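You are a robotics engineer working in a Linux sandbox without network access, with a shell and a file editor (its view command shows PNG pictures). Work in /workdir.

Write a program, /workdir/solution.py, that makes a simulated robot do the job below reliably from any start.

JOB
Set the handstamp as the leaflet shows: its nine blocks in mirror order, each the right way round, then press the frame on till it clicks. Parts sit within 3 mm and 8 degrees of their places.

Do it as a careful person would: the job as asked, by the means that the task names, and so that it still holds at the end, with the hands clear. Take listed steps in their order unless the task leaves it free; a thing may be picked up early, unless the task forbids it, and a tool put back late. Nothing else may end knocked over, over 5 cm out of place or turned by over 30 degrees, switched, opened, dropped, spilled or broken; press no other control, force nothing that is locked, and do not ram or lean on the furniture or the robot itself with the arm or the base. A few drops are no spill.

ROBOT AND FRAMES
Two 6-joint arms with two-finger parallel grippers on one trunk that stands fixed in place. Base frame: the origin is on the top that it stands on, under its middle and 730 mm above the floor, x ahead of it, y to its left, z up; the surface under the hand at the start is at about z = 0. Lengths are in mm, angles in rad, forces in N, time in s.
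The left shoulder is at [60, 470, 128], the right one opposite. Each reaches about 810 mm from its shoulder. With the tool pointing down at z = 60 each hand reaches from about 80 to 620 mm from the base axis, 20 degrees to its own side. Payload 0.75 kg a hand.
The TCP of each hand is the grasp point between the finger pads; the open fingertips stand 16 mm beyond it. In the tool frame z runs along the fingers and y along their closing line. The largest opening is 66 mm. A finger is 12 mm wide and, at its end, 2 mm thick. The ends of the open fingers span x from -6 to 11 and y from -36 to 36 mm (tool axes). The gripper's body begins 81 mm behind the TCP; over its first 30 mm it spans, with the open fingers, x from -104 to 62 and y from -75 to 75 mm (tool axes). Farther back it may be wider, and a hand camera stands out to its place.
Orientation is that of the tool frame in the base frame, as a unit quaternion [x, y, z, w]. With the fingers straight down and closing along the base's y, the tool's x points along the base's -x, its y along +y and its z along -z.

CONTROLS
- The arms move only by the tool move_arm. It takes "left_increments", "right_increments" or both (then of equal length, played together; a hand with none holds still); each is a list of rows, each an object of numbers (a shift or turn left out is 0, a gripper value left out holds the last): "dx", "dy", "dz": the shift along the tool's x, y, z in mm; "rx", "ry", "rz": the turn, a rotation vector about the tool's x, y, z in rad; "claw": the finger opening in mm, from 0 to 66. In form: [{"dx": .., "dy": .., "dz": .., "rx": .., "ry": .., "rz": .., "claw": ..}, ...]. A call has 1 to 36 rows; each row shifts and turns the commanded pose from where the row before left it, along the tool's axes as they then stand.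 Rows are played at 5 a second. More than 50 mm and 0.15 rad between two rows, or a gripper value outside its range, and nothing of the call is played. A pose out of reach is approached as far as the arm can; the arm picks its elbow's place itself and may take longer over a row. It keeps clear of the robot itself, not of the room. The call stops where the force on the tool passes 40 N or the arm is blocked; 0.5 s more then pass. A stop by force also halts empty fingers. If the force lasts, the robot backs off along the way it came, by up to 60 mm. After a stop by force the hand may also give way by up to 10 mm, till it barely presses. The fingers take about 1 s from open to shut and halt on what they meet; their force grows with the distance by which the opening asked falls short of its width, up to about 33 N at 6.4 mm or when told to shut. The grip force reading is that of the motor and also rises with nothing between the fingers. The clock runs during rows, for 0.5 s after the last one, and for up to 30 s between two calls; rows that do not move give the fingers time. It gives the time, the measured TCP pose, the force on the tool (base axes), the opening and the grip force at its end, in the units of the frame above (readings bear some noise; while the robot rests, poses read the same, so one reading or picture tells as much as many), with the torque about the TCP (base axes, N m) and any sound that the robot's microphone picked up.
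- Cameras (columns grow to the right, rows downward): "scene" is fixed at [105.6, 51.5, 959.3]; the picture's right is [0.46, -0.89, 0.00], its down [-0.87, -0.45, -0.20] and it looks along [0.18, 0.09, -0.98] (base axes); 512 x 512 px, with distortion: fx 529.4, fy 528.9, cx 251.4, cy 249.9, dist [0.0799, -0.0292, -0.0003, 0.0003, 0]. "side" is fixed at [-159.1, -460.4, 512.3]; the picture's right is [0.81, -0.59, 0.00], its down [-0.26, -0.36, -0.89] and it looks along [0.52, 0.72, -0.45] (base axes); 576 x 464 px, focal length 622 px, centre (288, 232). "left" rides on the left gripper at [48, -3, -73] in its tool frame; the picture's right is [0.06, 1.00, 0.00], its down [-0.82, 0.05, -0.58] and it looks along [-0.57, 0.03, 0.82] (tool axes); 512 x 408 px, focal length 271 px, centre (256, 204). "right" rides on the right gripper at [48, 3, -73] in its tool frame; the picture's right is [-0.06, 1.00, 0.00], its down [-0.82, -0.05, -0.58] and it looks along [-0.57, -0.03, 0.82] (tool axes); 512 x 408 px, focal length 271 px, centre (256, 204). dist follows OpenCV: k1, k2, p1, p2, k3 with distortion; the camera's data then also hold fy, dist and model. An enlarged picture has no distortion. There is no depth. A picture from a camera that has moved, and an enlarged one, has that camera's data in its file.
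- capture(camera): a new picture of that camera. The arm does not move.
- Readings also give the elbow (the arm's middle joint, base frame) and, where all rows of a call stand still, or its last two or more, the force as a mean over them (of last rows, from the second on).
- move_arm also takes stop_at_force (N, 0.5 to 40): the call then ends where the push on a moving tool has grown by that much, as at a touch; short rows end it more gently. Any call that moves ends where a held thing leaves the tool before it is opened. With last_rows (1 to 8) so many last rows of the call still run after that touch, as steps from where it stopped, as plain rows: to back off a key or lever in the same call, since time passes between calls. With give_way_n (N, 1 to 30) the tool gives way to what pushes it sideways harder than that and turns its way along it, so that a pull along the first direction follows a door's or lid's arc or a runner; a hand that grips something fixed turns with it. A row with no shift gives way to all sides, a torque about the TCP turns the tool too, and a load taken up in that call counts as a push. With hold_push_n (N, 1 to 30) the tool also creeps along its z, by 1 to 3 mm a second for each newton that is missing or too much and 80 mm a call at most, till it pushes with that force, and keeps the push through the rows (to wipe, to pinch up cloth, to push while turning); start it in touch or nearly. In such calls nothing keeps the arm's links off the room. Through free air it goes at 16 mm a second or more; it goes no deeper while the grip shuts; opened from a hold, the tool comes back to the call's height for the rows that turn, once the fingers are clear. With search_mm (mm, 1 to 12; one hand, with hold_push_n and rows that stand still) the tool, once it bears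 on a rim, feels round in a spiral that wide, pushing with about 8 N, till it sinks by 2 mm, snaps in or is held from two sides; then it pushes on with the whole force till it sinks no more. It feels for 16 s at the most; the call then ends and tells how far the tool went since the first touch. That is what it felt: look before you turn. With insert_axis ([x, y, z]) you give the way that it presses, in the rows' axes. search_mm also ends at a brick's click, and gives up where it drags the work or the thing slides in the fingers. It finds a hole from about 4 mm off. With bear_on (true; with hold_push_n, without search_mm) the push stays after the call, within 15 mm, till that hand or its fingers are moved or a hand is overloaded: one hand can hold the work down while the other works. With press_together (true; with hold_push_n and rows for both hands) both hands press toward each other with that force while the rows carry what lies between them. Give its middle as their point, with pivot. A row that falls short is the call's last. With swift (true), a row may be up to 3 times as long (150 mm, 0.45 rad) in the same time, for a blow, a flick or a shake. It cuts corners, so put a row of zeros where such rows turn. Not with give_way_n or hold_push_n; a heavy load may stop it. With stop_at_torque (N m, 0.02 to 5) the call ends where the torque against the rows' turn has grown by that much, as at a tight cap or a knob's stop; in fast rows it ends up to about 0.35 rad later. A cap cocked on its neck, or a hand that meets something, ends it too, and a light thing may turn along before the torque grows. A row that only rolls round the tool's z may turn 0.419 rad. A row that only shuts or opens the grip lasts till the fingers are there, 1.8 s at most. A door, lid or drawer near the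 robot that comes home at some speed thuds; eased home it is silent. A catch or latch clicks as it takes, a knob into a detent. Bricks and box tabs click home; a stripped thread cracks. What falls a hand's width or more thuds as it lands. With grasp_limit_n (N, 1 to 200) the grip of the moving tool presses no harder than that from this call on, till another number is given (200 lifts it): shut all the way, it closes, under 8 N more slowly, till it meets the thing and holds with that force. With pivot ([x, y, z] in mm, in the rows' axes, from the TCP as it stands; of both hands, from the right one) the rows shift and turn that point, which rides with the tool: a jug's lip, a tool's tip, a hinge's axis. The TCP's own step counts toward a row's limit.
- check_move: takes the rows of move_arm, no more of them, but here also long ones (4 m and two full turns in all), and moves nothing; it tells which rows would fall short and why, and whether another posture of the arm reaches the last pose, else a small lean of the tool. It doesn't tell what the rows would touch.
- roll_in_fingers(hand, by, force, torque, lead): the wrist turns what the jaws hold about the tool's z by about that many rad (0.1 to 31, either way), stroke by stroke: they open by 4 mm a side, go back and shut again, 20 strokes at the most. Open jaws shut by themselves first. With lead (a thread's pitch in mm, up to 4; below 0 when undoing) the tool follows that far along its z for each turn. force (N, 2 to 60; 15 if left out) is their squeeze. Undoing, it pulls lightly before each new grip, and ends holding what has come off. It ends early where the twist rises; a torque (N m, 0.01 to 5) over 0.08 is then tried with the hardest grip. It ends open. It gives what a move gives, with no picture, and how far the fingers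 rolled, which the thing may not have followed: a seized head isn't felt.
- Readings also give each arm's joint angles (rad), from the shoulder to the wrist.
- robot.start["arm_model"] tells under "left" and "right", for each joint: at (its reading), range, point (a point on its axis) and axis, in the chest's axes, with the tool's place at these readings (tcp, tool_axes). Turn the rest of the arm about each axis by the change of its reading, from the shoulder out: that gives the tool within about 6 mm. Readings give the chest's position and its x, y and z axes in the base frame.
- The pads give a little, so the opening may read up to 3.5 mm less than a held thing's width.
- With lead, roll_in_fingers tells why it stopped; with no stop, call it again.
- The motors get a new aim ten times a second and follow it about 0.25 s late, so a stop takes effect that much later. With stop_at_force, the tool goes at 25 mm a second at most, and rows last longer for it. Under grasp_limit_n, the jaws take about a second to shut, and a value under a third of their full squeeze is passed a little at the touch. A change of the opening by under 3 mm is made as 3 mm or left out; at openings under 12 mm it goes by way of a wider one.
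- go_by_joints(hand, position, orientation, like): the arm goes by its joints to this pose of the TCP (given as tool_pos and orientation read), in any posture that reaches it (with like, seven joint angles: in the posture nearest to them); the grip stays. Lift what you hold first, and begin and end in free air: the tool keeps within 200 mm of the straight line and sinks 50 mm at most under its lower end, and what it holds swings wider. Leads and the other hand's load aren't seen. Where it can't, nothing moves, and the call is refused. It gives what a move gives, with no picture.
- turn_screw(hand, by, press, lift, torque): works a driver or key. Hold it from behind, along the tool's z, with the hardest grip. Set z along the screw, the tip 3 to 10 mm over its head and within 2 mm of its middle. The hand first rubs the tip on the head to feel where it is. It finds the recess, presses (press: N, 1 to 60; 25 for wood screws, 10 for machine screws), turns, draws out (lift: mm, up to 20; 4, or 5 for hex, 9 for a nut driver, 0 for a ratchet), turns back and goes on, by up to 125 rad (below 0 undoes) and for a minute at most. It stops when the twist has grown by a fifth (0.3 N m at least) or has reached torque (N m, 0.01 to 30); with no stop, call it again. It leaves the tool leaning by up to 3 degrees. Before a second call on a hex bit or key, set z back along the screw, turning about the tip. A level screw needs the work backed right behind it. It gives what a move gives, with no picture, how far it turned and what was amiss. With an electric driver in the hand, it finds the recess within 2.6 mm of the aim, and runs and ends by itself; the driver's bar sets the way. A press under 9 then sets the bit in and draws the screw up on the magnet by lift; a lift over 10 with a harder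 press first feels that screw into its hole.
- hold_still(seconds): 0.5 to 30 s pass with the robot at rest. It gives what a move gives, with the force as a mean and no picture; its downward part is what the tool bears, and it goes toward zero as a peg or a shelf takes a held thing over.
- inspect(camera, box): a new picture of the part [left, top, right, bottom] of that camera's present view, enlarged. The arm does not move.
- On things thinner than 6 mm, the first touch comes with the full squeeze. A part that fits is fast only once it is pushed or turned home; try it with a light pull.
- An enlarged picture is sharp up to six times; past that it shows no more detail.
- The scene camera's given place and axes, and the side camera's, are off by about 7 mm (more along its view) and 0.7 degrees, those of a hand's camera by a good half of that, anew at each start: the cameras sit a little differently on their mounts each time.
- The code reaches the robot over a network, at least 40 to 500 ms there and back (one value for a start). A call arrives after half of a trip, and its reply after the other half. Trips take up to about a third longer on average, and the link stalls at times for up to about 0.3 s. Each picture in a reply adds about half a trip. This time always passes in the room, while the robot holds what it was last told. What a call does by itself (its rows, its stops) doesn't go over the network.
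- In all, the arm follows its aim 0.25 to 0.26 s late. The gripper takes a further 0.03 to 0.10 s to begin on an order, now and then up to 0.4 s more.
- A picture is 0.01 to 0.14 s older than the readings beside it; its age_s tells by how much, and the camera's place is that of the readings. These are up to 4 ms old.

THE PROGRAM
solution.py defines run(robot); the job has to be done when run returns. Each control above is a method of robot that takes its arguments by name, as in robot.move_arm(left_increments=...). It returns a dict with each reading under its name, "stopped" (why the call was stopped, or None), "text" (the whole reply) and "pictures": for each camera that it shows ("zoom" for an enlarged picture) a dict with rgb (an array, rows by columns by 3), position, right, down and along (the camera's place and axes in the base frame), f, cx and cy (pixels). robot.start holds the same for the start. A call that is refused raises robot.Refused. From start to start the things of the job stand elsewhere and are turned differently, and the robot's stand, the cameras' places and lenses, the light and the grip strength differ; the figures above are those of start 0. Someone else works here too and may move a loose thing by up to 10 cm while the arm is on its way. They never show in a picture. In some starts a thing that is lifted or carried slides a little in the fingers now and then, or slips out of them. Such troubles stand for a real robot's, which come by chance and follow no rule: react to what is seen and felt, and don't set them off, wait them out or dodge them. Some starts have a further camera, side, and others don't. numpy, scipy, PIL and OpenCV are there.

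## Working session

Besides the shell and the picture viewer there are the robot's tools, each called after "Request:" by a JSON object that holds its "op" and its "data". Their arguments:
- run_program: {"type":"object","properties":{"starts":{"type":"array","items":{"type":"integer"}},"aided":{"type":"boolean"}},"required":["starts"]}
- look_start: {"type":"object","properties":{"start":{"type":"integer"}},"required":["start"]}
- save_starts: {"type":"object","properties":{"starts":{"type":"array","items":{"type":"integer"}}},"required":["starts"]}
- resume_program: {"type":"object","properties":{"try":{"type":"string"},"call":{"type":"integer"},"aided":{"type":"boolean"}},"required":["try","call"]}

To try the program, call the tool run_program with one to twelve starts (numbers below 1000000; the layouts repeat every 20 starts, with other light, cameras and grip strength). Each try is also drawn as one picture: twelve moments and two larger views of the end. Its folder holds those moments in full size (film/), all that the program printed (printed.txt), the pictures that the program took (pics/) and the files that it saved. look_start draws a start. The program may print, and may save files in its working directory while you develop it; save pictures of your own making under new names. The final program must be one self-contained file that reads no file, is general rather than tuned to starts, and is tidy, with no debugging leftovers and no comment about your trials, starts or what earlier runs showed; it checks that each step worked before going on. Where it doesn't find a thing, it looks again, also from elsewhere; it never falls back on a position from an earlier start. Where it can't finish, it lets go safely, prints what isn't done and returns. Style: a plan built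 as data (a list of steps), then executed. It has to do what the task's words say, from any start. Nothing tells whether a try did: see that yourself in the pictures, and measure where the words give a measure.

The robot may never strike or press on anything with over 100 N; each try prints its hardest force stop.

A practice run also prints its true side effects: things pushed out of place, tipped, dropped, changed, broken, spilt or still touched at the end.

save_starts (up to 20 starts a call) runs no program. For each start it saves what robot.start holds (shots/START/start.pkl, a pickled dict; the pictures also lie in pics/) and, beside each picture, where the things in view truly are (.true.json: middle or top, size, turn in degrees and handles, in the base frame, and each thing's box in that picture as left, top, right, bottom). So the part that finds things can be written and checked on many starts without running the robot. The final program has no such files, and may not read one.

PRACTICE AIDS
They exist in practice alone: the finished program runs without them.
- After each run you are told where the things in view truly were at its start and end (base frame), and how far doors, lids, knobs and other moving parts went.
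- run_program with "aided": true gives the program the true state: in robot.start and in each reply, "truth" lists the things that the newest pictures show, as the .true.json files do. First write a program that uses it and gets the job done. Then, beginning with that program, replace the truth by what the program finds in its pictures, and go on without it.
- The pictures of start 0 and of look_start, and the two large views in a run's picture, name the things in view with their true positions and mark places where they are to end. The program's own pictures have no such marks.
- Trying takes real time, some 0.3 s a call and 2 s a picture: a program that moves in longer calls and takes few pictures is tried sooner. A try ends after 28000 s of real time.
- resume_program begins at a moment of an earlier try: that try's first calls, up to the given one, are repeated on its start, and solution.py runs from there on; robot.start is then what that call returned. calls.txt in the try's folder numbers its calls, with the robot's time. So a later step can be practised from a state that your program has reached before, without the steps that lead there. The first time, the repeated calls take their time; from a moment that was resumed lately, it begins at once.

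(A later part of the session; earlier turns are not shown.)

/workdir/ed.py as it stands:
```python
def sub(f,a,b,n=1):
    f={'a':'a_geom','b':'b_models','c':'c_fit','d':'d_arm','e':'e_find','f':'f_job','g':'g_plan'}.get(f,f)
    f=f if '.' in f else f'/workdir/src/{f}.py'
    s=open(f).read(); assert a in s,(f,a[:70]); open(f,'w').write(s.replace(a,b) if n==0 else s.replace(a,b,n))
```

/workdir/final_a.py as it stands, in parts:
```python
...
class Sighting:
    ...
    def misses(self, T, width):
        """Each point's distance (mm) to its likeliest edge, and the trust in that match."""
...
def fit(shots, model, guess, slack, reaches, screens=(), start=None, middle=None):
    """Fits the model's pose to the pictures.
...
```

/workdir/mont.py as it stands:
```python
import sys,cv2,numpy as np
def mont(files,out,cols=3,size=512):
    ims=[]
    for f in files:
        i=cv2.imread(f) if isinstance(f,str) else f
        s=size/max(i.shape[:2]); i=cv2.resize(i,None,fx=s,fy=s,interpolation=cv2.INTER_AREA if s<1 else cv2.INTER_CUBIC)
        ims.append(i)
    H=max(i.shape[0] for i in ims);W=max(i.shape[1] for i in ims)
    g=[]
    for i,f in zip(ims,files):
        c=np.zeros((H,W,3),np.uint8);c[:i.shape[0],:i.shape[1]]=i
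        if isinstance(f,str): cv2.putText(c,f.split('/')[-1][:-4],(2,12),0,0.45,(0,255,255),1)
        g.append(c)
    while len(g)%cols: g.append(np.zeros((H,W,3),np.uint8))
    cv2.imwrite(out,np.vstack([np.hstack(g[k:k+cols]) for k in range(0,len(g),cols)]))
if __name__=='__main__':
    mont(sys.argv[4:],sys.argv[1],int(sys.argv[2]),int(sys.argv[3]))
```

```bash
cd /workdir && sed -n 340,680p src/f_job.py; cat src/g_plan.py
```

```text
                cost = setting[pitch] if direct else 450 + 200 * (yaw in TURNS[2:]) + pitch_cost(pitch)
                cost += strain(arm, self.for_arm(arm, block) @ pinch(0, 12, yaw, pitch))
                cost += 0.3 * norm(block[:3, 3] - arm.chain.shoulder)
                for height in (12, 17) if cost < np.inf else ():
                    grip = pinch(0, height, yaw, pitch)
                    tight = shortfall(self.clearance(glyph, block @ grip, width_in(grip) + 8), 3)
                    options.append((cost + 400 * tight + 25 * height, arm, block, grip, direct))
        return cheapest(options, f"block {glyph} is out of reach")

    def plan_fallen(self, block):
        """The arm, the grip and the opening with which to lift a fallen block as it lies, by its sides or its ends."""
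        options = []
        for arm, yaw, pitch in itertools.product(self.arms, TURNS, PITCHES):
            x, opening = (1.5, 24) if yaw in TURNS[:2] else (-2.5, 34)
            grip = pinch(x, 3.5, yaw, pitch)
            cost = strain(arm, self.for_arm(arm, block) @ grip) + abs(300 * pitch) + 10 * opening
            tight = shortfall(self.clearance(FALLEN, block @ grip, opening), 4)
            options.append((cost + 400 * tight, arm, grip, opening))
        return cheapest(options, "the fallen block is out of reach")

    def suits(self, part, T, takers):
        """Whether each of these arms can take its grip at that pose, with ease and with room to spare."""
        return all(self.clearance(part, T @ grip, 26) > 8 and strain(arm, self.for_arm(arm, T) @ grip) == 0
                   for arm, grip in takers)

    def free_spot(self, part, takers):
        """A pose on the board that suits these arms and grips."""
        spots = apply(self.bench.board, grid(span(300, 10), np.arange(-100, 71, 10), [0]))
        room = room_at(spots + 5 * UP, self.bench.obstacles(part))
        far = np.max([np.linalg.norm(spots - arm.chain.shoulder, axis=1) for arm, _ in takers], 0)
        order = np.argsort(0.05 * abs(far - 400) + (far - 540).clip(0) - room.clip(max=45))
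        for spot, yaw in itertools.product(spots[order[:200]], TURNS):
            T = pose(spot) @ spin(yaw_of(self.bench.holder) + yaw)
            if self.suits(part, T, takers):
                return T
        raise Setback("there is no room to put a block down")

    def relay_spot(self, arm, glyph, grip):
        """Where to stand a block so that it can be taken straight to its pocket."""
        setters = [(cost, other, pinch(0, 12, 0, pitch)) for other in self.arms
                   for pitch, cost in self.setting_costs(other, glyph).items()]
        return self.free_spot(glyph, [(arm, grip), cheapest(setters, f"the pocket of {glyph} is out of reach")])

    def ways_on(self, xs, height):
        """The cost, arm, grip and way round of the ways to bring a hand onto the frame on the holder."""
        for arm, x, yaw, pitch in itertools.product(self.arms, xs, TURNS[:2], (0.0, 0.2, 0.4)):
            grip = pinch(x, height, 0, pitch)
            cost = strain(arm, self.holder_for[arm] @ spin(yaw) @ grip) + pitch_cost(pitch) + 5 * abs(x - xs[0])
            if cost < np.inf:
                yield cost, arm, grip, spin(yaw)

    def plan_frame(self):
        """The arm, the grip, the frame's pose for that grip, and its way round on the holder."""
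        options = []
        for (cost, arm, grip, way), yaw in itertools.product(self.ways_on(FRAME_GRIPS, 2), TURNS[:2]):
            frame, holder = self.bench.frame @ spin(yaw), self.bench.holder @ way
            cost += strain(arm, self.for_arm(arm, frame) @ grip) + 150 * abs(yaw_of(inv(holder) @ frame))
            cost += max(norm((T @ grip)[:3, 3] - arm.chain.shoulder) for T in (frame, holder))
            tight = shortfall(self.clearance("frame", frame @ grip, 48), 4)
            options.append((cost + 100 * tight, arm, grip, frame, way))
        return cheapest(options, "the frame is out of reach")

    # ------------------------------------------------------------ picking up and putting down

    def look_for(self, arm, guess, grip, opening, sight):
        """The pose of a part as it shows from high above its grip, or failing that from nearby."""
        above = guess @ grip @ shift(z=(guess @ grip)[2, 3] - TRAVEL_Z)
        places = [above, guess @ grip] + [above @ shift(*aside) for aside in ((25, 0), (0, 20), (0, -20))]
        for place in [T for T in places if reaches(arm, T)][:3]:
            self.travel(arm, place, claw=opening)
            try:
                part = sight(arm, guess, 25)
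            except Setback:
                continue
            if norm((part - guess)[:2, 3]) < 22 and abs(yaw_of(inv(guess) @ part)) < 0.3:
                return part
            break
        raise Setback("the part is not where it was")

    def pick(self, arm, name, guess, grip, opening, force, sight):
        """Brings the open fingers down to their grip on a part, looking where it is on the way, and lifts it."""
        self.taken_from, self.bench.unconfirmed = guess, [guess]
        part = self.look_for(arm, self.for_arm(arm, guess), grip, opening, sight)
        self.bench.unconfirmed = []
        arm.move(aim(arm, part, shift(z=30) @ grip), pace=15)
        part = sight(arm, part, 10)
        for _ in range(6):
            arm.approach(aim(arm, part, shift(z=18) @ grip))
            part = sight(arm, part, 8)
            off = (inv(part) @ arm.tool @ inv(grip))[:3, 3]
            if norm(off[:2]) < 1.3:
                break
        if norm(off[:2]) > 2.5:
            raise Setback("the fingers do not get over the part")
        level = arm.tool[2, 3] - off[2]
        arm.sink(arm.chain.forward(arm.aimed)[0][2, 3] - level)
        for _ in range(2):
            if arm.tool[2, 3] > level + 1.5 and arm.push < 8:
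                arm.sink(0.8 * (arm.tool[2, 3] - level))
        if arm.tool[2, 3] > level + 4:
            self.blocked.append(guess @ grip)
            raise Setback("the fingers do not get down beside the part")
        arm.grip(0, force)
        self.load, self.held = name, inv(grip)
        if not opening - 16 < arm.opening < opening - 7:
            self.release(arm)
            raise Setback("the fingers missed the part")
        arm.rise(25, learn=False)
        self.gauge(arm)

    def release(self, arm):
        arm.grip(min(max(arm.opening, 14) + 9, 66))
        self.load = None
        arm.rise(25, learn=False)

    def put_down(self, arm, spot):
        """Lowers the held part onto the board till it bears there, and lets go."""
        spot = self.for_arm(arm, spot)
        self.travel(arm, spot @ inv(self.held))
        try:
            self.gauge(arm)
        finally:
            goal = shift(z=12) @ spot @ inv(self.held)
            arm.move(shift(z=10) @ goal, pace=15)
            arm.approach(goal)
            for _ in range(8):
                height, push = arm.tool[2, 3], arm.push
                if not arm.sink(3) or height - arm.tool[2, 3] < 1.2 and arm.push > max(push + 1.5, 5):
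                    break
            self.release(arm)

    def fit_in(self, arm, place, sight, top, margins, levels):
        """Lines the held part up just above the top of what takes it, and lowers it through the levels.

        place gives the pose that the part's heights count from, sight its shift and turn from there;
        margins tells from that how much of the play it uses up.
        """
        def hover(height, descent, bias):
            goal = aim(arm, place(), shift(*bias, top + height) @ inv(self.held), self.held[:3, 3])
            arm.approach(goal, descent, -place()[:3, 0])

        sight(6)
        hover(20, 20, (0, 0))
        sight(3)
        bias, landings = np.zeros(2), 0
        for attempt in range(24):
            hover(3.3, 10, bias)
            off = start = sight(0)
            if norm(off[:2] - bias) > 4.5:
                raise Setback("the part does not line up with its place")
            if margins(off - np.r_[bias, 0, 0, 0, 0]) > 0.5 + 0.03 * attempt:
                continue
            for level in levels:
                arm.sink(off[2] - level)
                off = sight(0)
                if off[2] > level + 2.5 and arm.push < 6:
                    arm.sink(off[2] - level)
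                    off = sight(0)
                if off[2] > level + 2.5:
                    break
            else:
                return off[2]
            landings += 1
            bias = ((start - off)[:2] * 0.6 * (landings < 3)).clip(-0.6, 0.6)
            bias += turned(np.array([0.2 + 0.13 * landings, 0]), 2.4 * landings)
            arm.rise(top + 8 - off[2], learn=False)
        raise Setback("the part does not go into its place")

    def bring(self, arm, place, *fitting):
        """Carries the held part to its place and fits it in, measuring it anew where it slides on the way."""
        for _ in range(5):
            self.travel(arm, place() @ inv(self.held))
            try:
                return self.fit_in(arm, place, *fitting)
            except Slid:
                self.lift(arm)
                asides = [shift(*self.bench.holder[:2, 1] * y) @ arm.tool for y in (45, -45, 0)]
                arm.move(next((T for T in asides if reaches(arm, T)), arm.tool))
                self.gauge(arm, True)
                self.check_hold()
        raise Setback("the part keeps sliding in the fingers")

    def check_hold(self):
        tips, pitch = apply(inv(self.held), FINGERTIPS), np.arctan2(-self.held[0, 2], -self.held[2, 2])
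        low, high = (-1, 6) if self.load == "frame" else (9.5, 20)
        if not -0.33 < pitch < 0.55 or not low < tips[2] < high:
            raise Setback("the part sits badly in the fingers")

    def let_go(self):
        """Puts down what a hand still holds, on a free spot or else where it came from, and draws the hands back."""
        arm = self.working
        if self.load and arm.opening < 8:
            self.load = None
        if self.load in GLYPHS:
            with contextlib.suppress(Setback):
                self.put_down(arm, self.relay_spot(arm, self.load, inv(self.held)))
        if self.load:
            with contextlib.suppress(Setback):
                self.put_down(arm, self.taken_from)
        self.take_turn(None)

    # ------------------------------------------------------------ the steps

    def prepare(self):
        """Parks both arms, has each camera find its own fingers, and keeps a picture of the untouched bench."""
        if self.first_view is not None:
            return
        for arm in self.arms:
            arm.anchor()
            arm.move(self.home(arm), claw=36)
            for nudge in ((0, 0, -40), (-50, 0, -40), (0, 60, -60), (40, -40, -60), (0, 0, 0)):
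                if arm.find_fingers():
                    break
                arm.move(shift(*nudge) @ self.home(arm))
            else:
                raise Setback(f"the {arm.side} camera does not show its fingers clearly")
        self.first_view = self.scene.take()

    def survey(self):
        self.take_turn(None)
        if not self.bench.row_is_in_place(self.scene.take):
            holder = self.bench.find_holder(self.scene.take)
            self.bench.holder = self.search("the holder", self.bench.find_holder) if holder is None else holder
            self.take_turn(None)
        self.bench.take_stock(self.scene.take)

    def true_arms(self):
        """Has each arm find the holder, and again if that has moved. Under the frame it is followed from above."""
        for arm in self.arms[::-1]:
            if self.laid:
                self.holder_for[arm] = self.bench.holder @ inv(self.trued[arm][0]) @ self.trued[arm][1]
            elif arm in self.lost or norm((self.trued[arm][0] - self.bench.holder)[:3]) > 3:
                self.sight_holder(arm)

    def set_block(self, glyph):
        for _ in range(6):
            if glyph in self.bench.seated:
                return
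            if glyph not in self.bench.blocks:
                self.recover(glyph)
                continue
            arm, block, grip, direct = self.plan_block(glyph)
            if self.bench.in_pocket(glyph, block, 6):
                self.travel(arm, self.for_arm(arm, block) @ grip, claw=23)
                if self.is_seated(arm, glyph):
                    return
            spot = None if direct else self.relay_spot(arm, glyph, grip)
            self.pick(arm, glyph, block, grip, width_in(grip) + 8, 20, functools.partial(self.sight_block, glyph))
            if direct:
                try:
                    return self.seat_block(arm, glyph)
                except Setback:
                    self.failures[arm, glyph] += 1
                    raise
            self.put_down(arm, spot)
            self.bench.blocks[glyph] = spot
        raise Setback(f"block {glyph} cannot be brought to its pocket")

    def recover(self, glyph):
        """Looks for a block that does not show upright from above, and stands it up if it has fallen."""
        self.take_turn(None)
        fallen = self.bench.find_fallen(self.scene.take, self.first_view)
        if fallen is None:
            block = self.search(f"block {glyph}", lambda look: self.bench.find_blocks(look).get(glyph))
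            self.bench.blocks[glyph] = block
        else:
            self.stand_up(fallen)
            self.survey()

    def stand_up(self, block):
        """Takes a fallen block with the hand leaning toward its head, and puts it down leaning the other way."""
        takers = {arm: [(arm, grip) for grip in RIGHTING] for arm in self.arms}
        arm = next((arm for arm in self.arms if self.suits(FALLEN, block, takers[arm])), None)
        if arm is None:
            arm, grip, opening = self.plan_fallen(block)
            spot = self.free_spot(FALLEN, [(arm, grip), *takers[arm]])
            self.pick(arm, FALLEN, block, grip, opening, 20, self.sight_fallen)
            self.put_down(arm, spot)
            block = spot
        self.pick(arm, FALLEN, block, RIGHTING[0], 24, 20, self.sight_fallen)
        self.put_down(arm, block @ RIGHTING[1] @ self.held)

    def seat_block(self, arm, glyph):
        def pocket():
            return self.holder_for[arm] @ shift(POCKET_X[glyph])

        self.check_hold()
        height = self.bring(arm, pocket, lambda search: self.sight_pocket(arm, search), 0.0,
                            lambda off: max(abs(off[:2]) + abs(off[5]) * np.array(FOOT[1::-1])), (-4.5,))
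        arm.sink(height + POCKET[2] + 0.3)
        self.release(arm)
        if not self.is_seated(arm, glyph):
            raise Setback(f"block {glyph} does not stand in its pocket")

    def check_row(self):
        self.survey()
        if self.bench.seated != set(TEXT):
            raise Setback("the row does not read as it should")

    def lay_frame(self):
        if self.laid:
            return
        if self.bench.frame is None:
            self.bench.frame = self.search("the frame", self.bench.find_frame)
        arm, grip, frame, way = self.plan_frame()
        self.travel(arm, self.holder_for[arm] @ way @ grip, claw=48)
        self.sight_row(arm, self.look_along(arm, self.holder_for[arm] @ way, 0, 20), 7)
        self.pick(arm, "frame", frame, grip, 48, 200, self.sight_frame)
        self.check_hold()
        self.link.sounds = ""
        self.bring(arm, lambda: self.holder_for[arm] @ way, lambda search: self.sight_window(arm, way, search), ROW_TOP,
                   lambda off: max(0.6 * abs(off[0]), abs(off[1]) + 64 * abs(off[5])), (ROW_TOP - 6.5, FRAME_REST))
        self.release(arm)
        self.laid, self.bench.frame = True, None

    def press_frame(self):
        """Presses with a fingertip on each of the frame's rails."""
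        for x in (0, -40, 40):
            options = [(cost + 100 * norm(gap(arm.tool, self.bench.holder @ way @ press)[3:])
                        + 100 * (arm is not self.working), arm, press, way)
                       for cost, arm, press, way in self.ways_on([x], FRAME_REST + FRAME[2])]
            if self.clicked or not options:
                continue
            arm, press, way = cheapest(options, "the frame is out of reach")
            self.travel(arm, self.holder_for[arm] @ way @ press, claw=24)
            self.sight_stamp(arm, way, 6)
            for height in (20, 5):
                arm.approach(aim(arm, self.holder_for[arm] @ way, shift(z=height) @ press))
                self.sight_stamp(arm, way, 3)
            for _ in range(24):
                if not arm.sink(2.5) or self.clicked or arm.push > 38:
                    break
            arm.rise(30, learn=False)
        if not self.clicked:
            raise Setback("the frame does not click")
# ---------------------------------------------------------------- the plan

PLAN = [
    ("get the hands ready", Job.prepare),
    ("find the holder and the parts", Job.survey),
    ("find the holder with each hand", Job.true_arms),
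    *((f"set block {glyph}", Job.set_block, glyph) for glyph in TEXT),
    ("check the row", Job.check_row),
    ("lay the frame on", Job.lay_frame),
    ("press the frame till it clicks", Job.press_frame),
    ("check the stamp with the hands clear", Job.check_row),
]
TRIES = 5


def run(robot):
    """Goes through the plan; after a setback it looks again and takes up what is still to do."""
    job, setbacks, done = Job(robot), collections.Counter(), {step[0]: False for step in PLAN}
    while True:
        try:
            for title, step, *arguments in PLAN:
                step(job, *arguments)
                done[title] = True
            print("The stamp is set and its frame has clicked on.")
            return
        except (Setback, robot.Refused) as trouble:
            print(f"{title}: {trouble}")
            setbacks[title] += 1
            done[title] = False
        try:
            job.let_go()
        except (Setback, robot.Refused) as trouble:
            print(f"letting go: {trouble}")
        if setbacks[title] >= TRIES:
            print("Not done: " + "; ".join(name for name in done if not done[name]))
            return
```

```bash
cd /workdir && cat src/d_arm.py; cat debug.py; cat t_hs.py t_re.py
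```

```text
# ---------------------------------------------------------------- the robot


class Link:
    """Calls the robot's controls, and keeps the newest readings and all that was heard."""

    def __init__(self, robot):
        self.robot, self.readings, self.sounds = robot, robot.start, ""

    def call(self, control, **arguments):
        self.readings = getattr(self.robot, control)(**arguments)
        self.sounds += str(self.readings.get("heard", ""))
        return self.readings


class Camera:
    def __init__(self, robot, name):
        self.robot, self.name = robot, name
        self.first = Shot(robot.start["pictures"][name])

    def take(self, points=None, at=None):
        """A picture of the whole view, or an enlarged one of these points for the camera at that pose."""
        view = copy.copy(self.first)
        view.pose = view.pose if at is None else at
        pixels = np.array([(0, 0), view.size]) if points is None else view.pixel(points).clip(0, view.size)
        low, high = pixels.min(0), pixels.max(0)
        size = np.round(view.size * ((high - low + 6) / view.size).max().clip(0.17, 1.0))
        corner = np.round((low + high - size) / 2).clip(0, view.size - size)
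        box = [int(v) for v in (*corner, *(corner + size))]
        return Shot(self.robot.inspect(camera=self.name, box=box)["pictures"]["zoom"])


class Chain:
    """The kinematics of one arm."""

    JOINTS = [0, 1, 3, 4, 5, 6]
    SWING = 1.324   # how far inward the first joint may aim, so that the arm keeps clear of the trunk

    def __init__(self, start, side):
        model = start["arm_model"][side]
        chest = pose(start["chest position"], np.transpose(start["chest axes"]))
        self.zero, self.limits = (np.array(model[key])[self.JOINTS] for key in ("at", "range"))
        self.points = apply(chest, model["point"])[self.JOINTS]
        self.axes = unit(np.array(model["axis"])[self.JOINTS] @ chest[:3, :3].T)
        self.tool = chest @ pose(model["tcp"], Rotation.from_matrix(np.transpose(model["tool_axes"])).as_matrix())
        self.shoulder = self.points[1]

    def forward(self, joints):
        """The tool's pose, and its rates of shift and turn for each joint."""
        T, axes, points = np.eye(4), [], []
        for axis, point, turn in zip(self.axes, self.points, Rotation.from_rotvec(
                self.axes * (joints - self.zero)[:, None]).as_matrix()):
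            axes.append(T[:3, :3] @ axis)
            points.append(apply(T, point))
            T = T @ pose(point - turn @ point, turn)
        T = T @ self.tool
        return T, np.vstack([np.cross(axes, T[:3, 3] - points).T, np.transpose(axes)])

    def inverse(self, goal, joints):
        """The joints nearest to the given ones that reach the goal, or None."""
        for _ in range(40):
            T, rates = self.forward(joints)
            step = np.linalg.lstsq(rates, gap(T, goal), rcond=None)[0]
            joints = joints + step * min(1.0, 0.3 / (abs(step).max() + 1e-12))
            joints[2] = max(joints[2], 0.1)
            if abs(step).max() < 1e-6:
                return joints
        return None

    def allows(self, joints, margin):
        room = np.ptp(self.limits, axis=1) / 2 - margin
        return joints is not None and (abs(joints - self.limits.mean(1)) < room).all()

    def posture(self, goal, margin=0.04):
        """The joints for a hand that points about downward, or None where the arm cannot stand so."""
        out = goal[:2, 3] - self.shoulder[:2]
        joints = self.inverse(goal, np.array([np.arctan2(out[1], out[0]) * self.axes[0, 2], 0.3, 1.0, 0, 1.8, 0]))
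        if joints is None:
            return None
        joints[5] = wrap(joints[5])
        return joints if self.allows(joints, margin) and joints[2] > 10 * margin else None

    def solve(self, goal, joints):
        """The joints for the goal, the short way round if the wrist's range has room for that."""
        near = self.inverse(goal, joints)
        joints = near if self.allows(near, -0.01) else self.posture(goal, 0.0)
        if joints is None:
            raise Setback("a place is out of reach")
        return np.r_[min(joints[0], self.SWING), joints[1:]]

    def drawn_in(self, goal, joints):
        """The goal, drawn toward the shoulder by as little as it takes to keep the elbow bent."""
        for inward in np.arange(0, 41, 5):
            nearer = pose(inward * unit(self.shoulder - goal[:3, 3])) @ goal
            bent = self.inverse(nearer, joints)
            if bent is not None and bent[2] > 0.3:
                return nearer
        return goal

    def eased(self, goal, pivot):
        """The goal, leaning about this point of the tool by as little as the first joint's swing calls for."""
        for lean in np.arange(0, 0.07, 0.005):
            leaning = about(apply(goal, pivot), (0, lean, 0)) @ goal
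            joints = self.posture(leaning, 0.0)
            if joints is None or joints[0] < self.SWING:
                break
        return leaning


class Arm:
    """One arm with its gripper and camera.

    Each joint follows its command only once that leads by some amount, which differs with the
    direction. The arm learns these leads as it moves, and adds them to its commands.
    """

    SIDEWAYS = np.array([True, False, False, True, False, True])

    def __init__(self, link, side):
        self.link, self.side = link, side
        self.camera = Camera(link.robot, side)
        # The given kinematics go with the readings; the others, and the camera's mount, are corrected from pictures.
        self.given, self.chain = Chain(link.readings, side), Chain(link.readings, side)
        self.mount = inv(self.tool_as_read) @ self.camera.first.pose
        slack, sag = np.array([4, 18, 10, 5, 7, 5]) / 1000, np.array([0, 14, 8, 0, 0, 0]) / 1000
        self.leads = np.array([-slack - sag, slack - sag])
        self.command, self.aimed = None, None

    def reading(self, name):
        return self.link.readings[f"{self.side}_{name}"]

    @property
    def opening(self):
        return self.reading("grip_width")

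    @property
    def push(self):
        return self.reading("ft_force")[2]

    @property
    def tool_as_read(self):
        return pose(self.reading("tool_pos"), Rotation.from_quat(self.reading("orientation")).as_matrix())

    @property
    def joints(self):
        """The joint angles, made finer with the help of the tool's pose."""
        joints = np.array(self.reading("joint angles"))[Chain.JOINTS]
        T, rates = self.given.forward(joints)
        weight = np.repeat([0.015, 1.0], 3)
        return joints + np.linalg.lstsq(np.vstack([rates * weight[:, None], np.eye(6)]),
                                        np.r_[gap(T, self.tool_as_read) * weight, np.zeros(6)], rcond=None)[0]

    @property
    def tool(self):
        return self.chain.forward(self.joints)[0]

    def look(self, points=None):
        shot = self.camera.take(points, self.tool @ self.mount)
        shot.pose, shot.screens = self.tool @ self.mount, placed(self.tool, finger_solids(self.opening), 0.7)
        return shot

    def true_up(self, seen, known):
        """Corrects the joints' zeros by a thing of known pose; gives the pose at which it shows then."""
        tool, rates = self.chain.forward(self.joints)
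        doubt, spread = np.array([12, 12, 1.5, 0.012, 0.012, 0.01]), np.array([8, 8, 12, 35, 35, 90]) / 1000
        self.chain.zero -= np.linalg.lstsq(
            np.vstack([rates / doubt[:, None], np.diag(1 / spread)]),
            np.r_[gap(tool, known @ inv(seen) @ tool) / doubt, np.zeros(6)], rcond=None)[0]
        return self.tool @ inv(tool) @ seen

    def anchor(self, lift=0.0):
        """Sets the command outright, so that it is known again."""
        self.command = shift(z=lift) @ self.tool_as_read
        self.link.call("go_by_joints", hand=self.side, position=self.command[:3, 3].tolist(),
                       orientation=Rotation.from_matrix(self.command[:3, :3]).as_quat().tolist())

    def play(self, commands, claw=None, **options):
        """Commands these poses, a row for each where the limits allow; tells whether all were in reach."""
        rows = []
        for goal in commands:
            way = gap(self.command, goal)
            for left in range(int(max(norm(way[:3]) / 48, norm(way[3:]) / 0.145)) + 1, 0, -1):
                step = inv(self.command) @ goal
                # The robot takes shifts to a tenth of a mm and turns to a hundredth of a degree.
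                move, turn = np.round(step[:3, 3] / left, 1), np.radians(np.round(np.degrees(rotvec(step) / left), 2))
                rows.append(dict(zip(("dx", "dy", "dz", "rx", "ry", "rz"), np.r_[move, turn].tolist())))
                self.command = self.command @ pose(move, rot(turn))
        if claw is not None:
            rows[0]["claw"] = float(claw)
        for first in range(0, len(rows), 36):
            reply = self.link.call("move_arm", **{f"{self.side}_increments": rows[first:first + 36]}, **options)
            if reply["stopped"] or "out of reach" in reply["text"]:
                self.anchor(10)
                if reply["stopped"]:
                    raise Stopped(reply["stopped"])
                return False
        return True

    def lead(self, ways):
        return self.leads.mean(0) + ways * (self.leads[1] - self.leads[0]) / 2

    def follow(self, path, claw=None, gain=0.6):
        """Moves the joints along a path. Those that move the tool sideways are left free of pull at its end."""
        ways = np.sign(np.diff(path, axis=0)) * (np.ptp(path, axis=0) > 0.0015)
        commands = [path[0] + self.lead(0.8 * ways[0])]
        commands += [joints + self.lead(way) for joints, way in zip(path[1:], ways)]
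        commands += [commands[-1], path[-1] + self.lead(ways[-1] * ~self.SIDEWAYS)]
        self.aimed = path[-1]
        if not self.play([self.given.forward(c)[0] for c in commands], claw):
            return False
        miss = (path[-1] - self.joints).clip(-0.015, 0.015)
        for joint in np.flatnonzero(ways[-1] * (path[-1] - path[0]) > 0.004):
            self.leads[int(ways[-1, joint] > 0), joint] += gain * miss[joint]
        return True

    def move(self, goal, claw=None, pace=35.0, learn=True):
        """Goes in a straight line to the goal, by so many mm a row."""
        first, start = self.joints, self.tool
        goal = self.chain.drawn_in(goal, first)
        last = self.chain.solve(goal, first)
        way = goal[:3, 3] - start[:3, 3]
        count = int(1.3 * max(norm(way) / pace, abs(last - first)[[0, 5]].sum() / 0.14)) + 2
        path = [first]
        for t in np.arange(1, count) / count:
            t -= 0.3 * np.sin(2 * np.pi * t) / (2 * np.pi)
            between = first + t * (last - first)
            T = pose(start[:3, 3] + t * way, self.chain.forward(between)[0][:3, :3])
            joints = self.chain.inverse(T, between)
            path.append(between if joints is None else joints)
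        return self.follow(np.array(path + [last]), claw, 0.6 * learn)

    def approach(self, goal, height=10.0, side=(0, 1, 0)):
        """Comes down onto the goal a little from one side, with every joint arriving the same way each time."""
        last, above, below = (self.chain.solve(shift(z=z) @ goal, self.joints) for z in (0, height, -5))
        toward_side = side @ self.chain.forward(last)[1][:3] > 10
        ways = np.where(self.SIDEWAYS, 1.0 - 2 * toward_side, np.sign(below - last))
        first = last - ways * np.maximum(ways * (last - above), 0.009)
        for _ in range(3):
            self.follow(np.linspace(self.joints, first, 4))
            if (ways * (last - self.joints)).min() > 0.003:
                break
        return self.follow(np.linspace(first, last, 5), gain=0.5)

    def sink(self, depth, pace=2.5):
        """Carries on straight down after an approach; tells whether nothing stopped it."""
        last = self.chain.solve(shift(z=-depth) @ self.chain.forward(self.aimed)[0], self.aimed)
        with contextlib.suppress(Stopped):
            return self.follow(np.linspace(self.aimed, last, int(depth / pace) + 2), gain=0.0)
        return False

    def rise(self, height, pace=8.0, learn=True):
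        return self.move(shift(z=height) @ self.tool, pace=pace, learn=learn)

    def grip(self, opening, force=200.0):
        with contextlib.suppress(Stopped):
            self.play([self.command] * 4, opening, grasp_limit_n=force)

    def find_fingers(self):
        """Corrects the camera's pose so that the fingers show where the readings put them."""
        shot = self.look(apply(self.tool, grid((-12, 14), (-30, 30), (-6, TIP_Z))))
        tool, model, shot.screens = self.tool, finger_model(self.opening), []
        rough = sweep([shot], model, tool, grid(span(14, 1), span(12, 1), span(14, 2)))
        seen = fit([shot], model, tool, (5, 5, 5, 0.007, 0.007, 0.007), (2.5, 1.5, 0.8, 0.5), start=rough)
        if seen.found > 0.8:
            self.mount = inv(seen.pose) @ shot.pose
        return seen.found > 0.8

# ================================================================ DEBUG LAYER
import sys, pickle, traceback, time
np.set_printoptions(precision=2, suppress=True, linewidth=200)
LOG = open("log.txt", "w")
STATE = {"clock": 0, "call": 0, "truth": {}, "n": 0, "fits": []}
def log(*a):
    print("%6.1f c%d" % (STATE["clock"], STATE["call"]), *a, file=LOG, flush=True)
def p6(T):
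    return np.r_[T[:3, 3], np.degrees(rotvec(T))]
NAMES={'retaining frame':'frame','letter m block':'M','letter i block':'I','letter n block':'N','letter t block':'T','figure four block':'4','figure seven block':'7','figure two block':'2','figure three block':'3','figure eight block':'8','letter k block':'K','letter a block':'A','figure six block':'6'}
KNOWN = ("stopped", "clock", "text", "pictures", "truth")
class Spy:
    def __init__(s, robot):
        s.r = robot; s.start = robot.start; s.Refused = robot.Refused
        s.rec = open("replies.pkl", "wb")
    def __getattr__(s, name):
        def f(**kw):
            r = getattr(s.r, name)(**kw); STATE["call"] += 1
            STATE["clock"] = r.get("clock", STATE["clock"])
            for t in r.get("truth") or ():
                now = np.r_[t["centre"], t.get("yaw", 0), t.get("tilt", 0)]; old = STATE["truth"].get(t["name"])
                if old is not None and abs(now - old).max() > 1.5: log("TRUTH" if NAMES.get(t["name"], t["name"]) != getattr(getattr(PLAN, "job", None), "load", None) else "truth", NAMES.get(t["name"], t["name"]), now)
                if old is None or abs(now - old).max() > 1.5: STATE["truth"][t["name"]] = now
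            if r.get("stopped"): log("STOPPED", name, r["stopped"])
            for k in r:
                if name != "inspect" and k not in KNOWN and not k.startswith(("left_", "right_", "chest", "stop", "head", "left joints", "right joints")): log("KEY", k, str(r[k])[:200])
            pickle.dump((name, kw, r), s.rec); s.rec.flush()
            return r
        return f
_fit = fit
def fit(shots, model, guess, slack, reaches, screens=(), start=None, middle=None):
    F = _fit(shots, model, guess, slack, reaches, screens, start, middle)
    if sys._getframe(1).f_code.co_name == "fit_fallen" and F.found < 0.55: return F
    for k, s in enumerate(shots):
        if not hasattr(s, "im"):
            s.im = s.image.astype(np.uint8)[..., ::-1].copy(); s.name = "f%04d.jpg" % (STATE["call"] - len(shots) + 1 + k); s.n = 0
        for u in edges_in_view(s, model, F.pose, screens)[1]:
            cv2.circle(s.im, tuple(int(v) for v in (u - .5) * 16), 10, [(0, 255, 0), (255, 255, 0), (0, 255, 255)][s.n % 3], -1, cv2.LINE_AA, 4)
        cv2.imwrite(s.name, s.im); s.n += 1
    STATE["fits"].append("%s:%.2f/%.2f/%d" % (sys._getframe(1).f_code.co_name[-8:], F.found, F.red, F.count))
    return F
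def wrap_method(cls, name, after=None, before=None):
    inner = getattr(cls, name, None)
    if inner is None: return
    def f(self, *a, **k):
        short = [x.side[0] if isinstance(x, Arm) else round(float(x), 1) if isinstance(x, float) else x for x in a if isinstance(x, (Arm, str, int, float))]
        if before: log(">", name, *short)
        try:
            r = inner(self, *a, **k)
        except Setback as e:
            if not getattr(e, "told", 0): log("SETBACK", name, e, " ".join(STATE["fits"])); STATE["fits"] = []; e.told = 1
            raise
        if after:
            log(" ", name, *short, after(self, r, *a), " ".join(STATE["fits"])); STATE["fits"] = []
        return r
    setattr(cls, name, f)
import base64, zlib
def snapshot(job, index):
    sides = {arm: arm.side for arm in job.arms}
    state = {k: v for k, v in vars(job).items() if k not in ("link", "arms", "bench", "reader", "scene", "first_view")}; state["first_view"] = job.first_view and {**vars(job.first_view), "image": job.first_view.image.astype(np.uint8)}
    state["bench"] = {k: v for k, v in vars(job.bench).items() if k not in ("camera", "reader")}
    state["holder_for"] = {sides[a]: T for a, T in job.holder_for.items()}; state["trued"] = {sides[a]: T for a, T in job.trued.items()}; state["lost"] = [sides[a] for a in job.lost]; state.pop("failures"); state["working"] = sides.get(job.working)
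    arms = [{**{k: v for k, v in vars(a).items() if isinstance(v, (np.ndarray, float, int, type(None)))}, "zero": a.chain.zero} for a in job.arms]
    pickle.dump((index, state, arms, {k: v for k, v in job.link.readings.items() if k not in ("pictures", "arm_model")}), open("state%04d.pkl" % STATE["call"], "wb"))
RESUMED = pickle.loads(zlib.decompress(base64.b64decode(RESUME))) if RESUME else None
_init = Job.__init__
def init(job, robot):
    _init(job, robot)
    if RESUMED:
        index, state, arms, readings = RESUMED[1]
        by = {a.side: a for a in job.arms}
        if state.get("first_view"):
            v = Shot.__new__(Shot); vars(v).update(state["first_view"]); v.image = v.image.astype(np.float32); state["first_view"] = v
        state["holder_for"] = {by[k]: T for k, T in state["holder_for"].items()}; state["trued"] = {by[k]: T for k, T in state["trued"].items()}; state["working"] = by.get(state["working"]); state["lost"] = {by[k] for k in state["lost"]}
        vars(job.bench).update(state.pop('bench')); vars(job).update(state); job.link.readings = readings
        for a, d in zip(job.arms, arms):
            a.chain.zero = d.pop("zero"); vars(a).update(d)
        PLAN.first = index
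    PLAN.job = job
Job.__init__ = init
class Plan(list):
    first = 0
    def __iter__(s):
        first, s.first = s.first, 0
        for i in range(first, len(s)):
            snapshot(s.job, i); yield (s[i][0], getattr(Job, s[i][1].__name__), *s[i][2:])
exec(HOOKS)
PLAN = Plan(PLAN)
_run = run
def run(robot):
    t0 = time.time()
    try:
        spy = Spy(robot)
        if RESUMED:
            spy.start = RESUMED[0]; STATE["call"] = RESUMED[2]
        pickle.dump(("start", {}, spy.start), spy.rec)
        _run(spy)
    except Exception:
        log(traceback.format_exc()); print(traceback.format_exc()[-150:])
    log("END real %.0f" % (time.time() - t0))
from dev import *
f=open('runs/034_start6011/replies.pkl','rb');R=[pickle.load(f) for _ in range(13)]
whole,shot=Shot(R[8][2]['pictures']['zoom']),Shot(R[9][2]['pictures']['zoom'])
print(shot.eye,shot.f,shot.size)
guess=holder_candidates(whole)[0];print(p6(guess))
model=holder_model((),PALE,pockets=False)
rough=sweep([shot],model,guess,grid(span(8,1),span(5,1),(-20,0,20)),span(.04,.02));print(p6(rough))
ims=[]
for reaches in ((2,1.2,0.8),(4,2,1.2,0.8)):
    F=fit([shot],model,rough,(4,4,15,.01,.01,.04),reaches);print(p6(F.pose),F.found)
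    s=Sighting(shot,model,F.pose,(),0.8);m,t=s.misses(F.pose,0.3)
    for k,n in enumerate(((0,1),(-1,0),(0,-1),(1,0))):
        sel=(s.edges['a'][:,:2]==n).all(1);print(n,np.median(m[sel]).round(2),np.median(t[sel]).round(2),sel.sum(),s.scale[sel].mean().round(2))
    im=draw(shot,model,F.pose);u=shot.pixel(apply(F.pose,(75,0,0))).astype(int).clip(70,440)
    ims.append(cv2.resize(im[u[1]-70:u[1]+70,u[0]-70:u[0]+70],(560,560),interpolation=cv2.INTER_CUBIC))
mont(ims,'v/a.png',2,560)
from dev import *
P=Replay('034_start604');calls=sorted(int(f[-8:-4]) for f in glob.glob(P.dir+'/state*.pkl'));print(calls)
P.load(113);job=P.job
for i in (96,99,102,106,108,110):
    r=P.R[i][2];T=tool_of(r,'right');tr=[t for t in r['truth'] if t['name']=='letter m block'][0]
    job.link.readings=r;a=P.by['r']
    print(i,'read',p6(T@inv(spin(-np.pi/2)@DOWNWARD)),'corr',p6(a.tool@inv(spin(-np.pi/2)@DOWNWARD))[3:],'q',a.joints,tr['centre'],tr.get('tilt'))
for arm in job.arms:
    H=job.holder_for[arm];print(arm.side,p6(spin(np.pi/2)@H),(arm.chain.zero-arm.given.zero).round(3))
    for name,Hh in (('as is',H),('level',levelled(H))):
        for g in TEXT:
            q=[arm.chain.posture(Hh@shift(POCKET_X[g])@pinch(0,12,0,p)) for p in (0.4,0.2,0,-0.13,-0.26,-0.4)]
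            print('  ',name,g,' '.join('  -  ' if x is None else '%.3f'%x[0] for x in q))
```

```bash
cd /workdir && cat > e10.py <<'EOF'
from ed import sub
sub('c','''def fit(shots, model, guess, slack, reaches, screens=(), start=None, middle=None):
    """Fits the model's pose to the pictures.

    slack holds how far it may plausibly lie from the guess: along and about the model's x, y and z.
    """''','''def fit(shots, model, guess, slack, reaches, screens=(), start=None, middle=None, within=0.3):
    """Fits the model's pose to the pictures; an edge counts as found where it shows within so many mm.

    slack holds how far the pose may plausibly lie from the guess: along and about the model's x, y and z.
    """''')
sub('c','s.misses(T, 0.3)[1]','s.misses(T, within)[1]')
EOF
cat ed.py; python3 t_re.py | tail -42
```

```text
def sub(f,a,b,n=1):
    f={'a':'a_geom','b':'b_models','c':'c_fit','d':'d_arm','e':'e_find','f':'f_job','g':'g_plan'}.get(f,f)
    f=f if '.' in f else f'/workdir/src/{f}.py'
    s=open(f).read(); assert a in s,(f,a[:70]); open(f,'w').write(s.replace(a,b) if n==0 else s.replace(a,b,n))
102 read [169.1  -84.5   88.1   13.42  -5.94   4.15] corr [16.18 -2.25 -0.27] q [ 1.31  0.09  1.97 -0.04  0.83  2.83] [167.0, -76.0, 75.0] 4
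106 read [170.4  -82.5   88.7   13.65  -6.83   3.98] corr [16.43 -3.05 -0.43] q [ 1.31  0.09  1.97 -0.06  0.82  2.85] [169.0, -75.0, 75.0] 4
108 read [170.6  -82.2   80.7   13.66  -6.83   3.9 ] corr [16.41 -3.13 -0.63] q [ 1.31  0.1   1.98 -0.06  0.8   2.85] [169.0, -74.0, 67.0] 4
110 read [170.7  -82.    78.5   13.83  -6.83   3.9 ] corr [16.52 -3.21 -0.64] q [ 1.31  0.11  1.99 -0.06  0.79  2.85] [169.0, -74.0, 65.0] 4
left [ 10.8  159.08  60.1    0.71  -0.27  -0.04] [ 0.   -0.    0.   -0.07 -0.    0.  ]
   as is M 1.369 1.386 1.401   -     -     -  
   as is I 1.363 1.380 1.396 1.405   -     -  
   as is N 1.355 1.374 1.391 1.400 1.408   -  
   as is T 1.348 1.368 1.385 1.395 1.404   -  
   as is 4 1.335 1.358 1.377 1.387 1.397 1.405
   as is 7 1.326 1.350 1.370 1.382 1.392 1.401
   as is 2 1.316 1.342 1.364 1.376 1.386 1.396
   as is 3 1.306 1.333 1.357 1.370 1.381 1.391
   as is 8 1.294 1.324 1.349 1.363 1.375 1.386
   level M 1.364 1.381 1.396   -     -     -  
   level I 1.357 1.375 1.391 1.400   -     -  
   level N 1.350 1.369 1.386 1.395 1.404   -  
   level T 1.342 1.363 1.380 1.390 1.399   -  
   level 4 1.330 1.352 1.371 1.382 1.392 1.401
   level 7 1.320 1.344 1.365 1.377 1.387 1.397
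   level 2 1.310 1.336 1.358 1.371 1.381 1.392
   level 3 1.299 1.327 1.351 1.364 1.376 1.386
   level 8 1.288 1.318 1.343 1.357 1.370 1.381
right [  3.6  164.63  61.43   5.84   1.04  -0.88] [ 0.01  0.01  0.01 -0.09  0.02 -0.02]
   as is M 1.406 1.394 1.376 1.362 1.345 1.323
   as is I 1.410 1.399 1.383 1.370 1.354 1.334
   as is N 1.415 1.404 1.389 1.377 1.362 1.344
   as is T 1.419 1.409 1.395 1.384 1.370 1.352
   as is 4 1.425 1.416 1.403 1.393 1.380 1.365
   as is 7 1.428 1.420 1.408 1.398 1.387 1.372
   as is 2 1.432 1.424 1.413 1.403 1.392 1.379
   as is 3   -   1.428 1.417 1.408 1.398 1.385
   as is 8   -   1.431 1.421 1.413 1.403 1.391
   level M 1.364 1.346 1.323 1.306 1.287 1.263
   level I 1.370 1.353 1.332 1.316 1.298 1.276
   level N 1.375 1.359 1.339 1.324 1.308 1.288
   level T 1.380 1.365 1.347 1.333 1.317 1.299
   level 4 1.387 1.374 1.357 1.344 1.330 1.314
   level 7 1.392 1.379 1.363 1.351 1.338 1.323
   level 2   -   1.384 1.369 1.358 1.345 1.331
   level 3   -   1.389 1.374 1.364 1.352 1.339
   level 8   -   1.393 1.380 1.370 1.359 1.346
```

```bash
cd /workdir && cat t_sc.py t_sc2.py t_scene.py t_find.py | head -120; cat dev.py; ls shots | tr '\n' ' '; ls runs | tail -30
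```

```text
# reader scores in scene pictures: real upright blocks (runs 024, 027) and the false readings (run 030)
from dev import *
import multiprocessing as mp
rd=GlyphReader()
def one(d):
    f=open(d+'/replies.pkl','rb');R=[]
    try:
        while 1:
            x=pickle.load(f)
            if x[0]=='inspect' and x[1]['camera']=='scene': R.append((len(R),x))
            else: R.append(None)
    except EOFError: pass
    R=[x for x in R if x];out=[]
    for i,(n,kw,r) in R:
        s=Shot(r['pictures']['zoom'])
        if s.f<1000: continue
        c=s.on_plane(s.size/2,shift(z=35))
        for g,(sc,T) in rd.read(s,shift(c[0],c[1],10),(84,84)).items():
            F=fit([s],block_model(g),T,(3,3,3,0.01,0.01,0.1),(2,1.2,0.8))
            out.append((d[5:],i,g,round(float(sc),2),round(F.found,2),round(F.red,2),T[:2,3].round()))
    return out
ds=sorted(glob.glob('runs/027*'))+['runs/030_start100','runs/030_start105','runs/030_start107','runs/030_start103']
with mp.Pool(4) as p: O=p.map(one,ds)
pickle.dump(O,open('hc/scores.pkl','wb'))
for o in O:
    sc=np.array([x[3] for x in o]);print(o[0][0],len(o),np.percentile(sc,[0,5,50]).round(2),np.percentile([x[4] for x in o],[0,5,50]).round(2))
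    seen=set()
    for x in sorted(o,key=lambda x:x[3]):
        k=(x[2],*(x[6]//10))
        if x[3]<0.76 and k not in seen: print('    ',x[1:]);seen.add(k)
from dev import *
O=pickle.load(open('hc/scores.pkl','rb'))
for o in O:
    first={}
    for x in o:
        if x[1]<30 and x[3]>first.get(x[2],(0,))[0]: first[x[2]]=(x[3],x[6])
    lo=sorted((v[0],g) for g,v in first.items())[:3]
    odd={}
    for x in o:
        if x[2] not in first or norm(x[6]-first[x[2]][1])>8:
            k=(x[2],*(x[6]//15*15).astype(int).tolist());odd[k]=max(odd.get(k,0),x[3])
    print(o[0][0],len(first),lo,'| moved/false:',[(k,v) for k,v in odd.items() if 0.74<v<0.9])
from dev import *
rd=GlyphReader()
def on_level(shot,T,z):
    return shift(*shot.on_plane(shot.pixel(T[:3,3]),shift(z=z))[:2],z)@spin(yaw_of(T))
def hm(cue,filled=()):
    m=holder_model(filled);n=len(holder_outline(ANY)[0]);m.edges['cue'][:n]=cue
    return m
for d in sorted(glob.glob('runs/019*')+glob.glob('runs/020*')+glob.glob('runs/021*')):
    f=open(d+'/replies.pkl','rb');R=[pickle.load(f) for _ in range(22)]
    tr={NAMES.get(t['name'],t['name']):t for t in R[0][2]['truth']}
    S=[Shot(r['pictures']['zoom']) for n,kw,r in R if n=='inspect' and kw['camera']=='scene']
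    h=tr['type holder']['centre'];true=shift(h[0],h[1],60)@spin(-np.pi/2)
    P,E_=[],[]
    for s in S[2:12]:
        c=s.on_plane(s.size/2,shift(z=35))
        for g,(sc,T) in rd.read(s,shift(c[0],c[1],10),(90,90)).items():
            if g in tr and norm(T[:2,3]-tr[g]['centre'][:2])<40: P.append([1,*(np.array(tr[g]['centre'][:2])-h[:2])]);E_.append(T[:2,3]-tr[g]['centre'][:2])
    P=np.array(P);A=np.linalg.lstsq(np.vstack([P,np.diag([0,30,30])]),np.vstack([E_,np.zeros((3,2))]),rcond=None)[0]
    guess=holder_candidates(S[0])[0];guess=guess if guess[0,1]>0 else guess@spin(np.pi)
    out=[]
    for cue in (ANY,PALE):
        m=hm(cue);s=S[1]
        rough=sweep(s,m,guess,grid(span(8,1),span(5,1),(-20,0,20)),span(.04,.02))
        F=fit([s],m,rough,(4,4,15,.01,.01,.04),(2,1.2,.8))
        out.append('%.2f z%3.0f old %s new %s'%(F.found,F.pose[2,3],(F.pose[:2,3]-h[:2]-A[0]).round(1),(on_level(s,F.pose,60)[:2,3]-h[:2]-A[0]).round(1)))
    m=Model(holder_outline(PALE)[:1]);rough=sweep(s,m,guess,grid(span(8,1),span(5,1),(-20,0,20)),span(.04,.02));F=fit([s],m,rough,(4,4,15,.01,.01,.04),(2,1.2,.8))
    out.append('%.2f z%3.0f %s'%(F.found,F.pose[2,3],(on_level(s,F.pose,60)[:2,3]-h[:2]-A[0]).round(1)))
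    col=lambda T,ys:np.median(np.log(S[0].flatten(T@shift(z=-50),span(300,10),ys)[0]+12).reshape(-1,3),0)
    mid=col(guess,span(45,5));diffs=[norm(col(T,np.arange(75,166,10))-mid) for T in (guess,guess@spin(np.pi))]
    print(d[5:],A[0].round(),' | '.join(out),np.round(diffs,2),flush=True)
exec(open('dev.py').read())
import time
ims=[]
for k in range(20):
    st=pickle.load(open(f'shots/{k}/start.pkl','rb'));p=st['pictures']['scene']
    K=np.array([[p['f'],0,p['cx']-.5],[0,p['fy'],p['cy']-.5],[0,0,1]]);K2=K.copy();K2[1,1]=p['f']
    p['rgb']=cv2.undistort(p['rgb'],K,np.array(p['dist']),None,K2);s=Shot(p)
    T={t['name']:t for f in glob.glob(f'shots/{k}/pics/*.true.json') for t in json.load(open(f))['things']}
    t0=time.time();c=holder_candidates(s);h=T['type holder']['centre']
    d=[round(norm(x[:2,3]-h[:2])) for x in c]
    H=c[int(np.argmin(d))];H=H if H[1,0]<0 else H@spin(np.pi)
    f=frame_candidates(s,H@shift(0,60,19-60),(400,160));fr=T['retaining frame']
    print(k,d,round(np.degrees(yaw_of(H))),[round(norm(x[:2,3]-fr['centre'][:2])) for x in f],round(np.degrees(yaw_of(f[0]))-fr['yaw'])%180,round(time.time()-t0,1))
    im=s.image.astype(np.uint8)[...,::-1].copy()
    draw(s,holder_model(),c[0],im=im);draw(s,frame_model(),f[0]@shift(z=-8),im=im,col=(255,0,255));ims.append(label(im,str(k)))
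mont(ims,'v/a.png',5,380)
import glob,pickle,json,sys,os
for f in sorted(glob.glob('/workdir/src/*.py')): exec(compile(open(f).read(),f,'exec'))
from mont import mont
np.set_printoptions(precision=2,suppress=True,linewidth=200)
def draw(shot,model,T,screens=(),im=None,col=(0,255,0),gain=1.0):
    im=np.clip(shot.image*gain,0,255).astype(np.uint8)[...,::-1].copy() if im is None else im
    for u in edges_in_view(shot,model,T,screens)[1]: cv2.circle(im,tuple(int(v) for v in (u-.5)*16),12,col,-1,cv2.LINE_AA,4)
    return im
def label(im,t,y=20): cv2.putText(im,t,(4,y),0,0.55,(0,255,255),1,cv2.LINE_AA); return im
def tool_of(r,side): return pose(r[side+'_tool_pos'],Rotation.from_quat(r[side+'_orientation']).as_matrix())
NAMES={'letter m block':'M','letter i block':'I','letter n block':'N','letter t block':'T','figure four block':'4','figure seven block':'7','figure two block':'2','figure three block':'3','figure eight block':'8','letter k block':'K','letter a block':'A','figure six block':'6'}
def replies(run):
    f=open(glob.glob(f'/workdir/runs/{run}*')[0]+'/replies.pkl','rb');out=[]
    try:
        while 1: out.append(pickle.load(f))
    except EOFError: return out
class Fake:
    def __init__(s,start): s.start=start
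def joint_log(run,side,a,b):
    R=replies(run);L=Link(Fake(R[0][2]));arm=Arm(L,side);cmd=None
    for i,(n,kw,r) in enumerate(R[1:],1):
        if 'clock' in r: L.readings=r
        if n=='go_by_joints' and kw['hand']==side: cmd=pose(kw['position'],Rotation.from_quat(kw['orientation']).as_matrix())
        if n=='move_arm' and side+'_increments' in kw:
            for w in kw[side+'_increments']: cmd=cmd@pose([w.get(k,0) for k in('dx','dy','dz')],rot([w.get(k,0) for k in('rx','ry','rz')]))
            if a<=i<=b:
                q=arm.joints;c=arm.given.inverse(cmd,q);print(i,r['clock'],len(kw[side+'_increments']),'q',(q*1000).round(1),'c-q',((c-q)*1000).round(1),np.array(r[side+'_tool_pos']))
class Replay:
    def __init__(s,run,state=None):
        s.dir=glob.glob(f'/workdir/runs/{run}*')[0];s.R=replies(run)
        calls=sorted(int(f[-8:-4]) for f in glob.glob(s.dir+'/state*.pkl'));s.first=calls[0]
        s.job=Job(Fake(s.R[0][2]));s.by={a.side[0]:a for a in s.job.arms}
        if state is not None: s.load(state)
    def load(s,call):
        index,state,arms,readings=pickle.load(open(s.dir+'/state%04d.pkl'%call,'rb'))
        state['holder_for']={s.by[k[0]]:T for k,T in state['holder_for'].items()};state['working']=None;state.pop('lost',0);state['trued']={s.by[k[0]]:T for k,T in state.get('trued',{}).items()}
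        vars(s.job.bench).update(state.pop('bench'));vars(s.job).update(state)
        for a,d in zip(s.job.arms,arms): a.chain.zero=d.pop('zero');vars(a).update(d)
    def shot(s,call):
        i=call-s.first;n,kw,r=s.R[i]
        s.job.link.readings=next(x[2] for x in s.R[i::-1] if 'clock' in x[2])
        sh=Shot(r['pictures']['zoom']);arm=s.by.get(kw['camera'][0]) if kw['camera'] in('left','right') else None
        if arm: sh.pose=arm.tool@arm.mount
        return sh,arm
def p6(T): return np.r_[T[:3,3],np.degrees(rotvec(T))]
0 1 10 11 12 13 14 15 16 17 18 19 2 3 4 5 6 7 8 9 030_start116
031_start100
031_start103
031_start105
031_start107
032_start152
032_start153
032_start154
032_start155
032_start156
032_start157
032_start158
032_start159
032_start160
032_start161
033_start1006
033_start2007
033_start202
033_start3008
033_start4009
033_start403
033_start5010
033_start6011
033_start604
033_start7013
033_start8019
033_start805
034_start1006
034_start6011
034_start604
```

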